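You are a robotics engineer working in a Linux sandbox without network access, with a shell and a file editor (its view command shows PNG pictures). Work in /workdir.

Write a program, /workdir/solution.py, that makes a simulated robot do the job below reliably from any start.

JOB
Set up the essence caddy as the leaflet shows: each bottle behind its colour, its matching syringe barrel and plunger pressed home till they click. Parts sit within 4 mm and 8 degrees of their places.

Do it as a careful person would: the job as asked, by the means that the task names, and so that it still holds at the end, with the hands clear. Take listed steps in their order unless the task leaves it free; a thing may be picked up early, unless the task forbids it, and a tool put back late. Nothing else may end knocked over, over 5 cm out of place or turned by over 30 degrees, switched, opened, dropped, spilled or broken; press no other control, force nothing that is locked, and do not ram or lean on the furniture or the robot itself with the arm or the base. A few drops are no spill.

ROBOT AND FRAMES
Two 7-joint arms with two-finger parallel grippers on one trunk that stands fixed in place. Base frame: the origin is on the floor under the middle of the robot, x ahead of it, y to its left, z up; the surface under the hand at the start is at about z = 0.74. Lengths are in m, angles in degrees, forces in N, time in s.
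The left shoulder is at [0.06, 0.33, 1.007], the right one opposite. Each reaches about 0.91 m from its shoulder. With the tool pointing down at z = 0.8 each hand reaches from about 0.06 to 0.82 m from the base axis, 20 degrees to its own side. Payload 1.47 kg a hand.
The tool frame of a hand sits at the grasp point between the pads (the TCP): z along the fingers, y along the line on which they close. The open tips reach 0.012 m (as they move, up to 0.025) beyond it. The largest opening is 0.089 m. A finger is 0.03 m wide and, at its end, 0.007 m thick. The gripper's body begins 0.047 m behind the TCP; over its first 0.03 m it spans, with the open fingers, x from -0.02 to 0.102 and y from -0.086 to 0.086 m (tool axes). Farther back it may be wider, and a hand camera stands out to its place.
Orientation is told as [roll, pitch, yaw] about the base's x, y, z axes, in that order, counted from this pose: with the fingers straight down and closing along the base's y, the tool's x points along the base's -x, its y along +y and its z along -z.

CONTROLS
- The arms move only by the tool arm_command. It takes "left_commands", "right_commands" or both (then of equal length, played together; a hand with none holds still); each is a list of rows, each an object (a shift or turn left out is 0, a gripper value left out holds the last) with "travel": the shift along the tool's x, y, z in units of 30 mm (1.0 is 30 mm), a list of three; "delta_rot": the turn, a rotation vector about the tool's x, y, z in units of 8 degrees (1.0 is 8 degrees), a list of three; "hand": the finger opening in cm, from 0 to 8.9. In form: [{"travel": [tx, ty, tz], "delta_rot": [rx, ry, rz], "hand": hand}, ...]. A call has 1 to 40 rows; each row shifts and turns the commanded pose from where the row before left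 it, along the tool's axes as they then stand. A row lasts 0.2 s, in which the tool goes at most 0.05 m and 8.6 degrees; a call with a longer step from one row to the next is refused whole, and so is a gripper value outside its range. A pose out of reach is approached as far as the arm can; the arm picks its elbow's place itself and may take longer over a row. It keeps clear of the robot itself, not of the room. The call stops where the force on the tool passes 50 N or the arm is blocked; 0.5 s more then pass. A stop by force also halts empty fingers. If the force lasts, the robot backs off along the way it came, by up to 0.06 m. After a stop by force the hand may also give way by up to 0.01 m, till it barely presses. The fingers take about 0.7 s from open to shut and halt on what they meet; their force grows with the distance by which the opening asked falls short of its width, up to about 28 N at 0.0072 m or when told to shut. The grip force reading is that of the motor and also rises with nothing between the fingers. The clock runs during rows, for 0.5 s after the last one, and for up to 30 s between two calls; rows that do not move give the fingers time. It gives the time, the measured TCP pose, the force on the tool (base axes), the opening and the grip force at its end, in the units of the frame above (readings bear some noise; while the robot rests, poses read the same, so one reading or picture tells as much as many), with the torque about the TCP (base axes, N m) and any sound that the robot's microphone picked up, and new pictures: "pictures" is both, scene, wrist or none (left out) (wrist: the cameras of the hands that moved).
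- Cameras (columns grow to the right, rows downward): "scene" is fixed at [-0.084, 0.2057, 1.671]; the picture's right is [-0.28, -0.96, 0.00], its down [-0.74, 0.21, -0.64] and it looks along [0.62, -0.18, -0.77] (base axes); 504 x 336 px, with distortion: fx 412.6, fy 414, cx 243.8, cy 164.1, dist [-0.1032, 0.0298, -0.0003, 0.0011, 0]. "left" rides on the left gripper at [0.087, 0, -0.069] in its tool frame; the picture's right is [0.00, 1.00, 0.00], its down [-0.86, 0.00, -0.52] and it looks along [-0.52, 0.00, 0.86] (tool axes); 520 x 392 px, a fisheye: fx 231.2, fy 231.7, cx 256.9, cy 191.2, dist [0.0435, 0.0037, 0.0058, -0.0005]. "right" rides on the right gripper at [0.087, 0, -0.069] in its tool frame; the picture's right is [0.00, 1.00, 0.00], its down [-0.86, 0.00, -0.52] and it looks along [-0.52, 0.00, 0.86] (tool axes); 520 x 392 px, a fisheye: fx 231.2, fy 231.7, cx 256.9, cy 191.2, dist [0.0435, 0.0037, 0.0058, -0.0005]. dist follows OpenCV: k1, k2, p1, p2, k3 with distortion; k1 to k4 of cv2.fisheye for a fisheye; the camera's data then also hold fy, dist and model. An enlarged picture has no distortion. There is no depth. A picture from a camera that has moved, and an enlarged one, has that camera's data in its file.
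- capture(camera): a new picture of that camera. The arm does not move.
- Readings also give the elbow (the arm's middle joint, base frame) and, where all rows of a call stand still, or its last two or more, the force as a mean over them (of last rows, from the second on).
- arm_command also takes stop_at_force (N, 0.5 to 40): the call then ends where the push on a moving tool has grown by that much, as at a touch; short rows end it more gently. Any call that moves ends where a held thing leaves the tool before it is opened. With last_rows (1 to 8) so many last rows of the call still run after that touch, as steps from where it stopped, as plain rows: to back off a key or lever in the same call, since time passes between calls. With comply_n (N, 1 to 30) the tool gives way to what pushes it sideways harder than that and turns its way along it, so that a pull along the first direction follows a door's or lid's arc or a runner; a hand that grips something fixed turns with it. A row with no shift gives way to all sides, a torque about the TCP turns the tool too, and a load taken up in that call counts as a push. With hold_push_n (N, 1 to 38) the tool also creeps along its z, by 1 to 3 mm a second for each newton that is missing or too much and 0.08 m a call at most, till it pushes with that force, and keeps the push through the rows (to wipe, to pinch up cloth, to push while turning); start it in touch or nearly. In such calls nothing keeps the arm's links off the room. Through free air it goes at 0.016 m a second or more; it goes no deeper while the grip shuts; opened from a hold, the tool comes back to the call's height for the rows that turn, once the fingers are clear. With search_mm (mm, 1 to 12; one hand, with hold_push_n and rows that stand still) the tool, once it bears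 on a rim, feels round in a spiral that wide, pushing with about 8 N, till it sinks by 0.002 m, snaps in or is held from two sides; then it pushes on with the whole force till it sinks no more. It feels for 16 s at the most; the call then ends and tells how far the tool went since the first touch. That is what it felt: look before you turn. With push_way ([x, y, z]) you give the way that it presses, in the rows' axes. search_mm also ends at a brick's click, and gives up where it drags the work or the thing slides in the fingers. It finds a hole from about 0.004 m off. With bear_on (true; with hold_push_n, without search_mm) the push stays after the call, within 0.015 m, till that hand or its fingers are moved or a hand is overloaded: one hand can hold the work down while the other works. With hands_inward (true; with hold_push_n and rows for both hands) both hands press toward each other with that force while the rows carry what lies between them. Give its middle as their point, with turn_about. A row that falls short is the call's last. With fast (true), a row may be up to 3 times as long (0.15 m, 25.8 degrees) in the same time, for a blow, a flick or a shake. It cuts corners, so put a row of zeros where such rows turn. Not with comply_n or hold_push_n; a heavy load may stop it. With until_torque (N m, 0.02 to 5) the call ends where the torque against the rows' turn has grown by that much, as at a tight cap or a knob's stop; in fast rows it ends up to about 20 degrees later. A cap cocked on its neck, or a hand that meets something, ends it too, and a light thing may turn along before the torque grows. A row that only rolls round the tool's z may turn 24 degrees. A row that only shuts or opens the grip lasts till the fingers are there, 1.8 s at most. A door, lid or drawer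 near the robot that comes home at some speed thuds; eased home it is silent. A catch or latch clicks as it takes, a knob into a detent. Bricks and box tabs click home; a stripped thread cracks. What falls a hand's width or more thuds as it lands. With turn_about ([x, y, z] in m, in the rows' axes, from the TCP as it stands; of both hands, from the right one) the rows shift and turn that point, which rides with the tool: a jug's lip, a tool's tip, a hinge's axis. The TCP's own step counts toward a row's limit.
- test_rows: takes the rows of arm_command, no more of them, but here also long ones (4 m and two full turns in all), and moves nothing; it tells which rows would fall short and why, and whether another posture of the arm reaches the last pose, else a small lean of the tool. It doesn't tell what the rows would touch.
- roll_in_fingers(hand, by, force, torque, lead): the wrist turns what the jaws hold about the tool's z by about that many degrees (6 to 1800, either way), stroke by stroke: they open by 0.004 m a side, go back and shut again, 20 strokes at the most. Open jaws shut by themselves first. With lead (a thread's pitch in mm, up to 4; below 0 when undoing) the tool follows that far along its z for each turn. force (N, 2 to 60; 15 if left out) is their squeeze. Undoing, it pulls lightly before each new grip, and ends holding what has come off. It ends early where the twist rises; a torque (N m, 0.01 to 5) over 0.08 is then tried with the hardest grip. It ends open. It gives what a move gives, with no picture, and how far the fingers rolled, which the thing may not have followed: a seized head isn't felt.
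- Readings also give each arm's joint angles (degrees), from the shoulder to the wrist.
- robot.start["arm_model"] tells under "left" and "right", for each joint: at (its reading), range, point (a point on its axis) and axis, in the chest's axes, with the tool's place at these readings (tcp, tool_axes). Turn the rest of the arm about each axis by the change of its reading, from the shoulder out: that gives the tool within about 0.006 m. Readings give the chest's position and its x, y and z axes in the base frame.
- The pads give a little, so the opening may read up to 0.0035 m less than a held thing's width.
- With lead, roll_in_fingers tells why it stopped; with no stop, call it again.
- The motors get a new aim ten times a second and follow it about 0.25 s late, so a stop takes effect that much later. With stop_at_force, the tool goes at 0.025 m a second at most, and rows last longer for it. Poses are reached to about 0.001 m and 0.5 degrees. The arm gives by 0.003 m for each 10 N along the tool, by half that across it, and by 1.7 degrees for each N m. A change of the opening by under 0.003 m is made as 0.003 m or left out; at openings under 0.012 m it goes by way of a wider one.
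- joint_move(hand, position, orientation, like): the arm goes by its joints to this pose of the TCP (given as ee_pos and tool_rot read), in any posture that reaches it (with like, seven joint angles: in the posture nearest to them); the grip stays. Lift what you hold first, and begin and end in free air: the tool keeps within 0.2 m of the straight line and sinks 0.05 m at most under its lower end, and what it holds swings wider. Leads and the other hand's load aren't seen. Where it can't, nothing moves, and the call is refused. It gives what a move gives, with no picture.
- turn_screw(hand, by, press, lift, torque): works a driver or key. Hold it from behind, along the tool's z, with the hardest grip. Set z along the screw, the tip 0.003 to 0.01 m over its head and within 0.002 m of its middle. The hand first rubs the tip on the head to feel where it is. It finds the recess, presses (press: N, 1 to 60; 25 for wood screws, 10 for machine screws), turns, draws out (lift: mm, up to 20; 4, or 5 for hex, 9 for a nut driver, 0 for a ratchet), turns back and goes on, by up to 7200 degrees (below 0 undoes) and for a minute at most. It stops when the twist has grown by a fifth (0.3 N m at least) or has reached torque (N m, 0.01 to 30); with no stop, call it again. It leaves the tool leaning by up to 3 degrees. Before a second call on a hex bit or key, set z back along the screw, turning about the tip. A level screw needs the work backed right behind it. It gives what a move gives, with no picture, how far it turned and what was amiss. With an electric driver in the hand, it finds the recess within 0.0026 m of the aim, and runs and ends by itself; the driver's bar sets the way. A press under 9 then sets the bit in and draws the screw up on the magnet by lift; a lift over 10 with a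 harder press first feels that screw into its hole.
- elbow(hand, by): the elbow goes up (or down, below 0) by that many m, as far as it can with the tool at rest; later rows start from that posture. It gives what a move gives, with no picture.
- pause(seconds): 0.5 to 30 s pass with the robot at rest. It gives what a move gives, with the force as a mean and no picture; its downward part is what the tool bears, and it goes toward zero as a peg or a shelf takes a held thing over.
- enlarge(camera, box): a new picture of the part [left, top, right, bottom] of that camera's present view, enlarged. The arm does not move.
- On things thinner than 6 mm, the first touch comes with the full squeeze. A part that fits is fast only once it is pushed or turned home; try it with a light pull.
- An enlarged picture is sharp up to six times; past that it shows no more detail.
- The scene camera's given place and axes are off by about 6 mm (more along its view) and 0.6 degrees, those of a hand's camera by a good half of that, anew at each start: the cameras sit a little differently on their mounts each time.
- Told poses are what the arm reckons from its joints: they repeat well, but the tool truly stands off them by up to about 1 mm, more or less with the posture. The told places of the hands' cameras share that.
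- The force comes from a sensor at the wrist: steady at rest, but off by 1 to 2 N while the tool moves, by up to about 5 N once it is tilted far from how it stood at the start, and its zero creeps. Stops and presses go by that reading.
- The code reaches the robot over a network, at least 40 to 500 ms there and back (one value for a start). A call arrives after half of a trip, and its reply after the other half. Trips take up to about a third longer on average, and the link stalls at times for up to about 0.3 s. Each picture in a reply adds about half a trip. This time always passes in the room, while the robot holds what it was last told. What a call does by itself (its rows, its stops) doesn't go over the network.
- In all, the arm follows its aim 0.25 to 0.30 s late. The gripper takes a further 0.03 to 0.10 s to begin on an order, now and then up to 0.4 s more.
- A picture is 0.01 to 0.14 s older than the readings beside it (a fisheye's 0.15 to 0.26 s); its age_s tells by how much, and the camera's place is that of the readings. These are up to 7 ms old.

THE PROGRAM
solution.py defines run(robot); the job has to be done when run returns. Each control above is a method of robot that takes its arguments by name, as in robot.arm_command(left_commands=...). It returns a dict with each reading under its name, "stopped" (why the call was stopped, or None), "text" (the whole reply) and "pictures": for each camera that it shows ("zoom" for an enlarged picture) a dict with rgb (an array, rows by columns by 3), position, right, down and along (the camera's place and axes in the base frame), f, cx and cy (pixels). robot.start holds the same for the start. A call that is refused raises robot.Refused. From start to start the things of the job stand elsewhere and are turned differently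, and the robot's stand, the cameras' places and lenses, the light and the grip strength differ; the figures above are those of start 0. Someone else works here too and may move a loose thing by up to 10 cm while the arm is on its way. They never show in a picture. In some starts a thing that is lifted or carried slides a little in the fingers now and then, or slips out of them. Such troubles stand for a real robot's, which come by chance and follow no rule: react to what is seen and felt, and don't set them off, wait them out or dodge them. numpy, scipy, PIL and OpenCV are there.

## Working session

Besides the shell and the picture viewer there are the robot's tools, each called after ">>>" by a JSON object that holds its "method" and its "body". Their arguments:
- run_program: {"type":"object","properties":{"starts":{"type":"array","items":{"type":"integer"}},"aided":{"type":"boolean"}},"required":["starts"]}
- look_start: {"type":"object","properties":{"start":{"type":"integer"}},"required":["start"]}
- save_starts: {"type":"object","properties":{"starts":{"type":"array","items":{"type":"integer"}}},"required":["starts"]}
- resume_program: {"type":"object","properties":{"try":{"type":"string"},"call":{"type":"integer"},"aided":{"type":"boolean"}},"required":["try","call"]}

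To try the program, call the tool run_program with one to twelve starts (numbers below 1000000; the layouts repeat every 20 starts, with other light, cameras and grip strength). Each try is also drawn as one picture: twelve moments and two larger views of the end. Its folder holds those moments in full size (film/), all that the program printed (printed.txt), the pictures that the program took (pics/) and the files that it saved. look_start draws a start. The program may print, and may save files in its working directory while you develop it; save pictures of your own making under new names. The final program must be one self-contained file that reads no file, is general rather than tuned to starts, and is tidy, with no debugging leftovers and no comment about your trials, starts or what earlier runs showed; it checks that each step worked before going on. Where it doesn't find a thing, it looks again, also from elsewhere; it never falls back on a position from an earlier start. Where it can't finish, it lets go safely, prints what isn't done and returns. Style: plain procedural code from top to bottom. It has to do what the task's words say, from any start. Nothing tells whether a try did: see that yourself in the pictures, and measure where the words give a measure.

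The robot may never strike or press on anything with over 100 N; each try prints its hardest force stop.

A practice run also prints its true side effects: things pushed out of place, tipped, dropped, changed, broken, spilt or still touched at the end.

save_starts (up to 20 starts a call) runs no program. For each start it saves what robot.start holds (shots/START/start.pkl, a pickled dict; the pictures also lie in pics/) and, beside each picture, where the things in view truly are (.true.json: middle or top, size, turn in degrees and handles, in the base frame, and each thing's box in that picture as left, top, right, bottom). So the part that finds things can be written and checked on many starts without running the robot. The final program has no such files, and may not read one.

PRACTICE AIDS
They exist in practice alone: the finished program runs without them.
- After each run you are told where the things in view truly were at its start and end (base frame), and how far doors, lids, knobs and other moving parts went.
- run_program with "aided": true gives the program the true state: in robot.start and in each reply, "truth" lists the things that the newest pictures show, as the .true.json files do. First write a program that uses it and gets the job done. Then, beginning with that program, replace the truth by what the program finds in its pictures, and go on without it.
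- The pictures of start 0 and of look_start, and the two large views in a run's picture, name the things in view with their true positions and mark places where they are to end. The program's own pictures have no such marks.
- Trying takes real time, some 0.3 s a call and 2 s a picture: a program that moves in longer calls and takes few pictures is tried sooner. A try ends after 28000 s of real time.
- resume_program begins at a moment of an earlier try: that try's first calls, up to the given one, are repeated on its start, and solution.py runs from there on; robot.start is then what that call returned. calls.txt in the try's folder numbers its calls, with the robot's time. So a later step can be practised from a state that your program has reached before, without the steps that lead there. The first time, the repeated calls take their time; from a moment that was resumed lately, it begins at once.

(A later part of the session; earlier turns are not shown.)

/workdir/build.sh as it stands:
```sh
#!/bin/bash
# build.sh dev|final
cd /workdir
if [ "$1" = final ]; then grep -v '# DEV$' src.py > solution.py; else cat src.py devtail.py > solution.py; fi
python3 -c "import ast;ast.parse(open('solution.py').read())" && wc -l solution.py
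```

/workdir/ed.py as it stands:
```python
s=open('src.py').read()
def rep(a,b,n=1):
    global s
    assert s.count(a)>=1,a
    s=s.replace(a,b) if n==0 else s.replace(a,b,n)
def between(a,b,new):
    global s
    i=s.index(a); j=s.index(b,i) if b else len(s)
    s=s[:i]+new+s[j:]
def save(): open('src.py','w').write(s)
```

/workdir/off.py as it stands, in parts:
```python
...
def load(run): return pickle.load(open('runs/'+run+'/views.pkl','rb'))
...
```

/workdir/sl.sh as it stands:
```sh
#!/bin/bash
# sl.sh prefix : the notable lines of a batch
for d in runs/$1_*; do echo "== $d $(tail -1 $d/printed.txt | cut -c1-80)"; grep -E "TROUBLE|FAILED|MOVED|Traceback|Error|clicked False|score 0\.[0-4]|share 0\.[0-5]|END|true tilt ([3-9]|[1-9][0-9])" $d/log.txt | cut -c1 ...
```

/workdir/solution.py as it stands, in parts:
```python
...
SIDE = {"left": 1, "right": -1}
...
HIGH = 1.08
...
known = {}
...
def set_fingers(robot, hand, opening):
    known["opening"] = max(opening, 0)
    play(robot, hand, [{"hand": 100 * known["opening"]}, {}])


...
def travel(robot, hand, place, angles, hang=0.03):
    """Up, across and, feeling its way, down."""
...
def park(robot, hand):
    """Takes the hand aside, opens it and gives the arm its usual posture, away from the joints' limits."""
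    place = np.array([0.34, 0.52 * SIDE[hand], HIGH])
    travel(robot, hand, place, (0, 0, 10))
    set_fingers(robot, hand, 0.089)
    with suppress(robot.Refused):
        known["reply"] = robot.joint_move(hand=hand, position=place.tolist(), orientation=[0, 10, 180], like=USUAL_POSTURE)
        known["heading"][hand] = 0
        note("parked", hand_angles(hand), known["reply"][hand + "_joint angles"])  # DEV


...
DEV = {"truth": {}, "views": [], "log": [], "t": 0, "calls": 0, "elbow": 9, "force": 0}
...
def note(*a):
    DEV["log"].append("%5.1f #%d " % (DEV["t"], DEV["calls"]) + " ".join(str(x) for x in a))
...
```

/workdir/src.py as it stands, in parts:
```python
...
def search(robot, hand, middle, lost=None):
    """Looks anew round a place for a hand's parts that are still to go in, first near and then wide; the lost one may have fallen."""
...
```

```bash
cd /workdir; ./sl.sh 028 170 8; python3 - <<'E'
import glob,re,numpy as np
for f in sorted(glob.glob('runs/028_*/log.txt')):
    out=[]
    for l in open(f):
        m=re.search(r"(grip|held) \('(\w+)', '(\w+)'\).*\[([^\]]*)\]\s*$",l)
        if m:
            q=np.array(m[4].split(','),float); out.append('%s%.0f/%.0f'%(m[1][0] ,q[0],q[1]))
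    print(f[5:16],' '.join(out))
E
grep parked runs/028_start93/log.txt | cut -c1-140 | head -14
```

```text
== runs/028_start100 The caddy is set up.
645.8 #401 END calls 401 pictures 77 lowest elbow 1.0729 real 565
== runs/028_start90 The caddy is set up.
732.6 #392 END calls 392 pictures 78 lowest elbow 1.0352 real 624
== runs/028_start93 The caddy is set up.
239.9 #123 top ('bottle', 'orange') share 0.58 ERR [-2.4  0.9 -0. ] true tilt 0
258.4 #131   slid -0.0100 score 0.00 ERR [-2.6  0.7 10.2] true tilt 0 seen 0
263.2 #133   slid -0.0100 score 0.00 ERR [-2.3 -0.2  9.8] true tilt 0 seen 0
268.3 #135   slid -0.0100 score 0.00 ERR [-2.1  0.7  9.5] true tilt 0 seen 0
273.4 #137   slid -0.0100 score 0.00 ERR [-3.1  0.1  9.8] true tilt 0 seen 0
277.4 #139   slid -0.0100 score 0.00 ERR [-2.6  1.   9.8] true tilt 0 seen 0
281.3 #141   slid -0.0100 score 0.00 ERR [-2.4  0.6  9.8] true tilt 0 seen 0
284.5 #143   slid -0.0100 score 0.00 ERR [-1.9 -0.4 10.3] true tilt 0 seen 0
== runs/028_start96 The caddy is set up.
667.0 #387 END calls 387 pictures 81 lowest elbow 1.1099 real 577
028_start10 g6/67 h9/26 g5/55 h17/38 g-1/45 h14/50 g27/1 h17/6 g-23/-26 h-8/31 g-21/-15 h2/42 g-4/-15 h-5/2 g0/-0 h6/23 g-13/-4 h7/38
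028_start90 g-34/2 h-0/-6 g-41/-25 h-10/-12 g-40/-52 h47/-18 g42/-16 h12/-22 g38/-26 h17/4 g38/-20 h29/20 g-22/-63 h-6/-31 g33/-19 h15/-10 g-21/-57 h-62/-26
028_start93 g4/62 h8/37 g4/52 h17/49 g-1/68 h91/52 g12/9 h17/16 g20/3 h27/33 g-72/-40 h-126/-50 g-9/-9 h-0/20 g-1/9 h11/30 g4/5 h17/40
028_start96 g-9/-10 h8/-13 g14/-20 h26/-21 g-57/-15 h-17/-7 g35/-5 h12/-17 g-24/-50 h-46/-9 g-22/-34 h-67/-33 g-18/-28 h-1/-23 g12/-8 h10/-3 g-30/-22 h4/23
 11.7 #5 parked [-0.0653  0.197  10.0001] [-27.1, -34.6, -8.0, 131.5, 0.9, 74.5, -34.3]
 20.8 #8 parked [0.  0.  9.9] [-27.0, -34.4, -8.2, 131.3, 1.0, 74.7, -34.4]
 66.5 #39 parked [ 0.2653 -0.197  10.0001] [-27.1, -34.6, -8.0, 131.5, 0.9, 74.5, -34.5]
107.4 #61 parked [ 0.2175  0.0985 10.1   ] [-27.1, -34.8, -8.1, 131.6, 1.0, 74.5, -34.2]
170.2 #90 parked [ 0.1354  0.1968 10.2001] [-26.2, -35.0, -8.8, 131.6, 0.5, 74.4, -33.8]
229.9 #118 parked [-0.2354 -0.1968 10.2001] [-27.2, -34.7, -8.2, 131.4, 1.3, 74.7, -34.8]
334.8 #170 parked [ 0.0826 -0.0985 10.    ] [-26.9, -34.5, -8.3, 131.5, 1.0, 74.5, -34.2]
337.4 #172 parked [ 0.2656 -0.197   9.9001] [-26.9, -34.6, -8.2, 131.5, 0.8, 74.6, -34.4]
396.9 #204 parked [0.2172 0.0985 9.9   ] [-27.0, -34.4, -8.3, 131.2, 1.1, 74.8, -34.6]
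462.6 #238 parked [ 0.0828 -0.0985  9.9   ] [-26.8, -34.6, -8.3, 131.4, 0.8, 74.7, -34.2]
534.0 #274 parked [-0.1  0.  10. ] [-26.9, -34.7, -8.3, 131.5, 0.9, 74.6, -34.1]
608.4 #311 parked [-0.1489  0.2956  9.8001] [-27.3, -34.4, -8.1, 131.3, 1.2, 74.9, -34.4]
686.4 #349 parked [-0.1  0.   9.9] [-25.8, -34.6, -9.1, 131.4, 0.3, 74.6, -33.6]
760.1 #388 parked [ 0.0826 -0.0985 10.    ] [-26.7, -34.6, -8.4, 131.5, 0.9, 74.5, -34.1]
```

View /workdir/runs/028_start93/film.png

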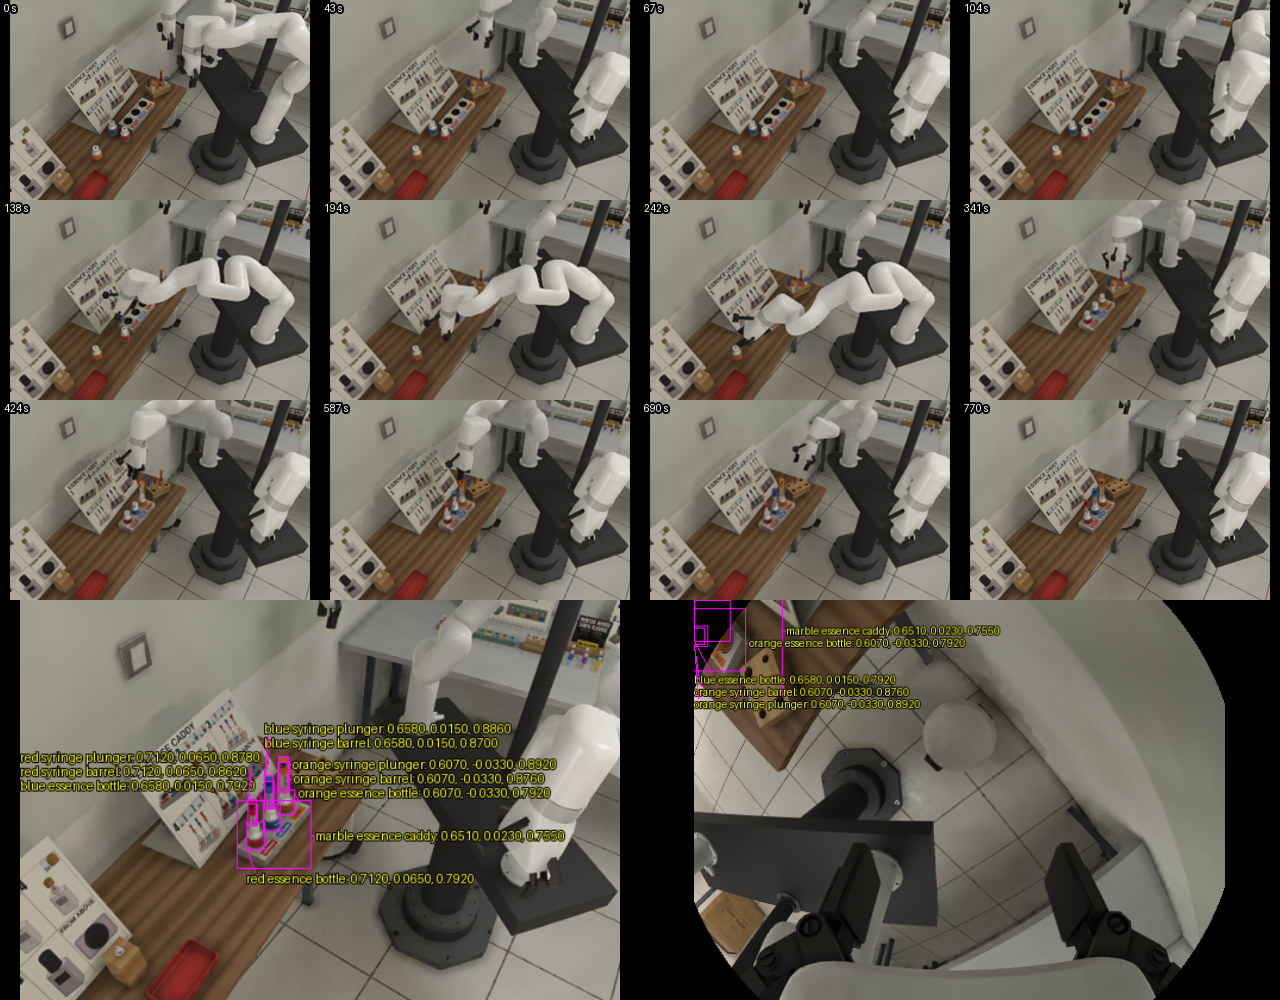

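```bash
cd /workdir; python3 - <<'E'
import glob,json,numpy as np
for s in range(20):
    T={}
    for f in glob.glob(f'shots/{s}/pics/*.true.json'):
        j=json.load(open(f)); 
        for t in (j if isinstance(j,list) else j.get('things',[])): T[t['name']]=t
    L=T.get('essence caddy leaflet')
    if not L: print(s,'no leaflet',list(T)); continue
    a=np.radians(L['yaw']+90); n=np.array([np.cos(a),np.sin(a)]); c=np.array(L['centre'][:2])
    sw=[(k,round(float((np.array(t['centre'][:2])-c)@n),3),t['centre'][2]) for k,t in T.items() if ('switch' in k or 'socket' in k or 'outlet' in k or 'wall' in k) and 'centre' in t]
    print(s,'yaw',L['yaw'],'park beyond leaflet mid R %.2f L %.2f'%((np.array([0.34,-0.52])-c)@n,(np.array([0.34,0.52])-c)@n),L.get('size'),sw,[k for k in T if 'syringe' not in k and 'essence' not in k][:6])
E
```

```text
0 yaw -136.0 park beyond leaflet mid R 0.01 L -0.74 [0.42, 0.193, 0.265] [('light switch rocker', 0.125, 1.193)] ['light switch rocker']
1 yaw -91.0 park beyond leaflet mid R -0.26 L -0.28 [0.42, 0.193, 0.265] [('light switch rocker', 0.127, 1.193)] ['light switch rocker']
2 yaw -90.0 park beyond leaflet mid R -0.22 L -0.22 [0.42, 0.193, 0.265] [] []
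3 yaw -89.0 park beyond leaflet mid R -0.28 L -0.26 [0.42, 0.193, 0.265] [] ['white spray pump', 'pump block', 'scrap tray']
4 yaw -89.0 park beyond leaflet mid R -0.32 L -0.31 [0.42, 0.193, 0.265] [] []
5 yaw -88.0 park beyond leaflet mid R -0.32 L -0.29 [0.42, 0.193, 0.265] [('light switch rocker', 0.143, 1.193)] ['light switch rocker']
6 yaw -91.0 park beyond leaflet mid R -0.21 L -0.23 [0.42, 0.193, 0.265] [] []
7 yaw -90.0 park beyond leaflet mid R -0.22 L -0.22 [0.42, 0.193, 0.265] [] []
8 yaw -92.0 park beyond leaflet mid R -0.38 L -0.42 [0.42, 0.193, 0.265] [] ['scrap tray']
9 yaw -90.0 park beyond leaflet mid R -0.32 L -0.32 [0.42, 0.193, 0.265] [] []
10 yaw -90.0 park beyond leaflet mid R -0.22 L -0.22 [0.42, 0.193, 0.265] [] ['white spray pump', 'pump block', 'scrap tray']
11 yaw -88.0 park beyond leaflet mid R -0.28 L -0.24 [0.42, 0.193, 0.265] [('light switch rocker', 0.139, 1.193)] ['light switch rocker']
12 no leaflet ['marble essence caddy', 'red essence bottle', 'blue essence bottle', 'orange essence bottle', 'red syringe barrel', 'red syringe plunger', 'blue syringe barrel', 'blue syringe plunger', 'orange syringe barrel', 'orange syringe plunger', 'syringe block']
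13 yaw -132.0 park beyond leaflet mid R -0.08 L -0.77 [0.42, 0.193, 0.265] [] []
14 yaw -89.0 park beyond leaflet mid R -0.27 L -0.25 [0.42, 0.193, 0.265] [('light switch rocker', 0.135, 1.193)] ['light switch rocker', 'white spray pump', 'pump block']
15 yaw -93.0 park beyond leaflet mid R -0.18 L -0.23 [0.42, 0.193, 0.265] [] ['white spray pump', 'pump block', 'scrap tray', 'perfume flacon leaflet']
16 yaw -89.0 park beyond leaflet mid R -0.22 L -0.21 [0.42, 0.193, 0.265] [] ['white spray pump', 'pump block', 'scrap tray']
17 yaw -90.0 park beyond leaflet mid R -0.26 L -0.26 [0.42, 0.193, 0.265] [] []
18 no leaflet ['marble essence caddy', 'red essence bottle', 'blue essence bottle', 'orange essence bottle', 'red syringe barrel', 'red syringe plunger', 'blue syringe barrel', 'blue syringe plunger', 'orange syringe barrel', 'orange syringe plunger', 'white spray pump', 'syringe block', 'scrap tray', 'perfume flacon', 'pump block', 'clogged spray pump']
19 yaw -90.0 park beyond leaflet mid R -0.27 L -0.27 [0.42, 0.193, 0.265] [] []
```

```bash
cd /workdir; cat > e3.py <<'E'
exec(open('ed.py').read())
rep('''    place = np.array([0.34, 0.52 * SIDE[hand], HIGH])
    travel(robot, hand, place, (0, 0, 10))
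    set_fingers(robot, hand, 0.089)
''','''    place = np.array([0.26, 0.48 * SIDE[hand], HIGH])
    travel(robot, hand, place, (0, 0, 0))
    set_fingers(robot, hand, 0.089)
    note("parking", hand, known["reply"][hand + "_joint angles"])  # DEV
''')
rep('orientation=[0, 10, 180]','orientation=[0, 0, 180]')
save()
E
python3 e3.py; ./build.sh dev; cat >> solution.py <<'E'
def set_up_caddy(robot): pass
E
```

```text
1219 solution.py
```

>>> {"method": "run_program", "body": {"starts": [100,93,83,87], "aided": true}}

```text
start 100: the program ran to its end; ended at 23 s after 12 calls; force stops 0; side effects: none; picture: runs/029_start100/film.png
truly, at the start (base frame, m): marble essence caddy middle [0.602, 0.009, 0.755], turned -146.0 degrees; red essence bottle middle [0.675, 0.174, 0.784], turned -143.0 degrees; blue essence bottle middle [0.729, 0.125, 0.784], turned -128.0 degrees; orange essence bottle middle [0.843, 0.151, 0.784], turned 112.0 degrees; red syringe barrel middle [0.392, -0.147, 0.782], turned -103.0 degrees; red syringe plunger middle [0.443, -0.159, 0.785], turned -103.0 degrees; blue syringe barrel middle [0.382, -0.192, 0.79], turned -103.0 degrees; blue syringe plunger middle [0.454, -0.115, 0.793], turned -103.0 degrees; orange syringe barrel middle [0.403, -0.103, 0.796], turned -103.0 degrees; orange syringe plunger middle [0.432, -0.204, 0.799], turned -103.0 degrees; syringe block middle [0.418, -0.153, 0.76], turned -103.0 degrees; essence caddy leaflet middle [0.703, -0.158, 0.873], turned -136.0 degrees
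truly, at the end (base frame, m): marble essence caddy middle [0.602, 0.009, 0.755], turned -146.0 degrees; red essence bottle middle [0.675, 0.174, 0.784], turned -143.0 degrees; blue essence bottle middle [0.729, 0.125, 0.784], turned -128.0 degrees; orange essence bottle middle [0.843, 0.151, 0.784], turned 112.0 degrees; red syringe barrel middle [0.392, -0.147, 0.782], turned -103.0 degrees; red syringe plunger middle [0.443, -0.159, 0.785], turned -103.0 degrees; blue syringe barrel middle [0.382, -0.192, 0.79], turned -103.0 degrees; blue syringe plunger middle [0.454, -0.115, 0.793], turned -103.0 degrees; orange syringe barrel middle [0.403, -0.103, 0.796], turned -103.0 degrees; orange syringe plunger middle [0.432, -0.204, 0.799], turned -103.0 degrees
Not done: orange bottle, blue bottle, red bottle, orange barrel, blue barrel, red barrel, orange plunger, blue plunger, red plunger

start 93: the program ran to its end; ended at 26 s after 12 calls; force stops 0; side effects: none; picture: runs/029_start93/film.png
truly, at the start (base frame, m): marble essence caddy middle [0.651, 0.023, 0.755], turned -137.0 degrees; red essence bottle middle [0.744, 0.158, 0.784], turned -103.0 degrees; blue essence bottle middle [0.796, 0.103, 0.784], turned -132.0 degrees; orange essence bottle middle [0.892, 0.231, 0.784], turned -73.0 degrees; red syringe barrel middle [0.477, -0.127, 0.782], turned -161.0 degrees; red syringe plunger middle [0.495, -0.176, 0.785], turned -161.0 degrees; blue syringe barrel middle [0.434, -0.142, 0.79], turned -161.0 degrees; blue syringe plunger middle [0.538, -0.161, 0.793], turned -161.0 degrees; orange syringe barrel middle [0.521, -0.112, 0.796], turned -161.0 degrees; orange syringe plunger middle [0.451, -0.191, 0.799],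 turned -161.0 degrees; syringe block middle [0.486, -0.151, 0.76], turned -161.0 degrees; essence caddy leaflet middle [0.798, -0.128, 0.873], turned -132.0 degrees
truly, at the end (base frame, m): marble essence caddy middle [0.651, 0.023, 0.755], turned -137.0 degrees; red essence bottle middle [0.744, 0.158, 0.784], turned -103.0 degrees; blue essence bottle middle [0.796, 0.103, 0.784], turned -132.0 degrees; orange essence bottle middle [0.892, 0.231, 0.784], turned -73.0 degrees; red syringe barrel middle [0.477, -0.127, 0.782], turned -161.0 degrees; red syringe plunger middle [0.495, -0.176, 0.785], turned -161.0 degrees; blue syringe barrel middle [0.434, -0.142, 0.79], turned -161.0 degrees; blue syringe plunger middle [0.538, -0.161, 0.793], turned -161.0 degrees; orange syringe barrel middle [0.521, -0.112, 0.796], turned -161.0 degrees; orange syringe plunger middle [0.451, -0.191, 0.799], turned -161.0 degrees
Not done: orange bottle, blue bottle, red bottle, orange barrel, blue barrel, red barrel, orange plunger, blue plunger, red plunger

start 83: the program ran to its end; ended at 22 s after 12 calls; force stops 0; side effects: none; picture: runs/029_start83/film.png
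truly, at the start (base frame, m): marble essence caddy middle [0.389, 0.107, 0.755], turned -117.0 degrees; red essence bottle middle [0.326, 0.293, 0.784], turned -80.0 degrees; blue essence bottle middle [0.398, 0.292, 0.784], turned -106.0 degrees; orange essence bottle middle [0.465, 0.396, 0.784], turned 117.0 degrees; red syringe barrel middle [0.31, -0.112, 0.782], turned -82.0 degrees; red syringe plunger middle [0.362, -0.105, 0.785], turned -82.0 degrees; blue syringe barrel middle [0.316, -0.158, 0.79], turned -82.0 degrees; blue syringe plunger middle [0.356, -0.06, 0.793], turned -82.0 degrees; orange syringe barrel middle [0.304, -0.067, 0.796], turned -82.0 degrees; orange syringe plunger middle [0.368, -0.151, 0.799], turned -82.0 degrees; essence caddy leaflet middle [0.612, 0.089, 0.873], turned -89.0 degrees; syringe block middle [0.336, -0.109, 0.76], turned -82.0 degrees
truly, at the end (base frame, m): marble essence caddy middle [0.389, 0.107, 0.755], turned -117.0 degrees; red essence bottle middle [0.326, 0.293, 0.784], turned -80.0 degrees; blue essence bottle middle [0.398, 0.292, 0.784], turned -106.0 degrees; orange essence bottle middle [0.465, 0.396, 0.784], turned 117.0 degrees; red syringe barrel middle [0.31, -0.112, 0.782], turned -82.0 degrees; red syringe plunger middle [0.362, -0.105, 0.785], turned -82.0 degrees; blue syringe barrel middle [0.316, -0.158, 0.79], turned -82.0 degrees; blue syringe plunger middle [0.356, -0.06, 0.793], turned -82.0 degrees; orange syringe barrel middle [0.304, -0.067, 0.796], turned -82.0 degrees; orange syringe plunger middle [0.368, -0.151, 0.799], turned -82.0 degrees; white spray pump middle [0.455, 0.63, 0.802], turned -90.0 degrees; scrap tray middle [0.345, 0.58, 0.752], turned -90.0 degrees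; pump block middle [0.455, 0.63, 0.786], turned -90.0 degrees
Not done: orange bottle, blue bottle, red bottle, orange barrel, blue barrel, red barrel, orange plunger, blue plunger, red plunger

start 87: the program ran to its end; ended at 26 s after 12 calls; force stops 0; side effects: none; picture: runs/029_start87/film.png
truly, at the start (base frame, m): marble essence caddy middle [0.378, -0.022, 0.755], turned -83.0 degrees; red essence bottle middle [0.313, 0.164, 0.784], turned 125.0 degrees; blue essence bottle middle [0.469, 0.173, 0.784], turned -76.0 degrees; orange essence bottle middle [0.363, 0.286, 0.784], turned -81.0 degrees; red syringe barrel middle [0.34, -0.256, 0.782], turned -62.0 degrees; red syringe plunger middle [0.386, -0.232, 0.785], turned -62.0 degrees; blue syringe barrel middle [0.362, -0.297, 0.79], turned -62.0 degrees; blue syringe plunger middle [0.365, -0.191, 0.793], turned -62.0 degrees; orange syringe barrel middle [0.319, -0.215, 0.796], turned -62.0 degrees; orange syringe plunger middle [0.408, -0.272, 0.799], turned -62.0 degrees; essence caddy leaflet middle [0.555, -0.093, 0.873], turned -90.0 degrees; syringe block middle [0.363, -0.244, 0.76], turned -62.0 degrees; light switch rocker middle [0.686, 0.0, 1.193], turned to 7.0 degrees (shut -7.0, open 7.0)
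truly, at the end (base frame, m): marble essence caddy middle [0.378, -0.022, 0.755], turned -83.0 degrees; red essence bottle middle [0.313, 0.164, 0.784], turned 125.0 degrees; blue essence bottle middle [0.469, 0.173, 0.784], turned -76.0 degrees; orange essence bottle middle [0.363, 0.286, 0.784], turned -81.0 degrees; red syringe barrel middle [0.34, -0.256, 0.782], turned -62.0 degrees; red syringe plunger middle [0.386, -0.232, 0.785], turned -62.0 degrees; blue syringe barrel middle [0.362, -0.297, 0.79], turned -62.0 degrees; blue syringe plunger middle [0.365, -0.191, 0.793], turned -62.0 degrees; orange syringe barrel middle [0.319, -0.215, 0.796], turned -62.0 degrees; orange syringe plunger middle [0.408, -0.272, 0.799], turned -62.0 degrees; white spray pump middle [0.405, 0.48, 0.802], turned -90.0 degrees; pump block middle [0.405, 0.48, 0.786], turned -90.0 degrees; scrap tray middle [0.295, 0.43, 0.752], turned -90.0 degrees; perfume flacon middle [0.39, 0.62, 0.787], turned -90.0 degrees; syringe block middle [0.363, -0.244, 0.76], turned -62.0 degrees; perfume flacon leaflet middle [0.561, 0.62, 0.873], turned -90.0 degrees
truly, parts that move: light switch rocker turns from -7 (shut) to 7 (open) degrees: 7 at the start, 7 to 7 on the way, 7 at the end
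Not done: orange bottle, blue bottle, red bottle, orange barrel, blue barrel, red barrel, orange plunger, blue plunger, red plunger
```

```bash
cd /workdir; cat > t_fk.py <<'E'
import pickle,re,glob,numpy as np
from scipy.spatial.transform import Rotation as R
M=pickle.load(open('shots/0/start.pkl','rb'))['arm_model']
def fk(h,q):
    m=M[h]; p=np.array(m['tcp']); 
    for i in range(6,-1,-1):
        r=R.from_rotvec(np.array(m['axis'][i])*np.radians(q[i]-m['at'][i])); p=r.apply(p-m['point'][i])+m['point'][i]
    return p+[0,0,1.007]
if __name__=='__main__':
  import sys
  for f in sorted(glob.glob('runs/%s_*/log.txt'%sys.argv[1])):
    L=[l for l in open(f) if ' park' in l]
    for a,b in zip(L[::2],L[1::2]):
        h=a.split()[3]; qa,qb=[np.array(re.findall(r'\[([^\]]*)\]',x)[-1].split(','),float) for x in (a,b)]
        P=np.array([fk(h,qa+t*(qb-qa)) for t in np.linspace(0,1,21)]); d=P-P[0]; k=np.linalg.norm(d,axis=1).argmax()
        if np.linalg.norm(d[k])>float(sys.argv[2]): print(f[5:17],h,qa,qb,np.round(d[k],3))
E
python3 t_fk.py 029 0
```

```text
029_start100 left [ -1.  -49.7 -21.3 134.4 -15.9  93.2 -16.2] [-35.3 -44.7  -1.1 135.2  -0.7  89.6 -36.3] [-0.004 -0.002  0.005]
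029_start100 right [ 11.6 -53.9 -27.4 133.7 -21.8  96.5  -8.1] [-35.2 -44.7  -1.1 135.1  -0.7  89.6 -36.1] [-0.008  0.005  0.011]
029_start83/ left [  6.7 -52.3 -25.1 134.  -19.6  95.  -11.2] [-35.3 -44.9  -1.  135.3  -0.6  89.5 -36.2] [-0.006 -0.005  0.008]
029_start83/ right [  7.6 -52.8 -25.5 134.3 -20.1  95.2 -10.1] [-35.2 -44.8  -1.  135.2  -0.8  89.6 -35.9] [-0.006  0.004  0.009]
029_start87/ left [-24.7 -45.1  -7.6 135.   -5.3  90.  -30.1] [-34.6 -44.7  -1.5 135.2  -0.9  89.7 -35.7] [-0.001 -0.001 -0.   ]
029_start87/ right [-26.  -45.   -6.8 135.   -4.8  90.  -30.8] [-35.2 -44.6  -1.1 135.1  -0.7  89.6 -36. ] [0. 0. 0.]
029_start93/ left [-11.8 -47.  -15.3 134.8 -11.1  91.3 -22.6] [-35.4 -44.6  -0.9 135.1  -0.6  89.6 -36.1] [-0.001 -0.001  0.003]
029_start93/ right [ -2.1 -49.6 -20.7 134.6 -15.5  92.8 -16.7] [-35.4 -44.9  -0.9 135.3  -0.6  89.5 -36.1] [-0.003  0.003  0.005]
```

```bash
cd /workdir; ./build.sh dev; cp src.py src_v3c.py
```

```text
1219 solution.py
```

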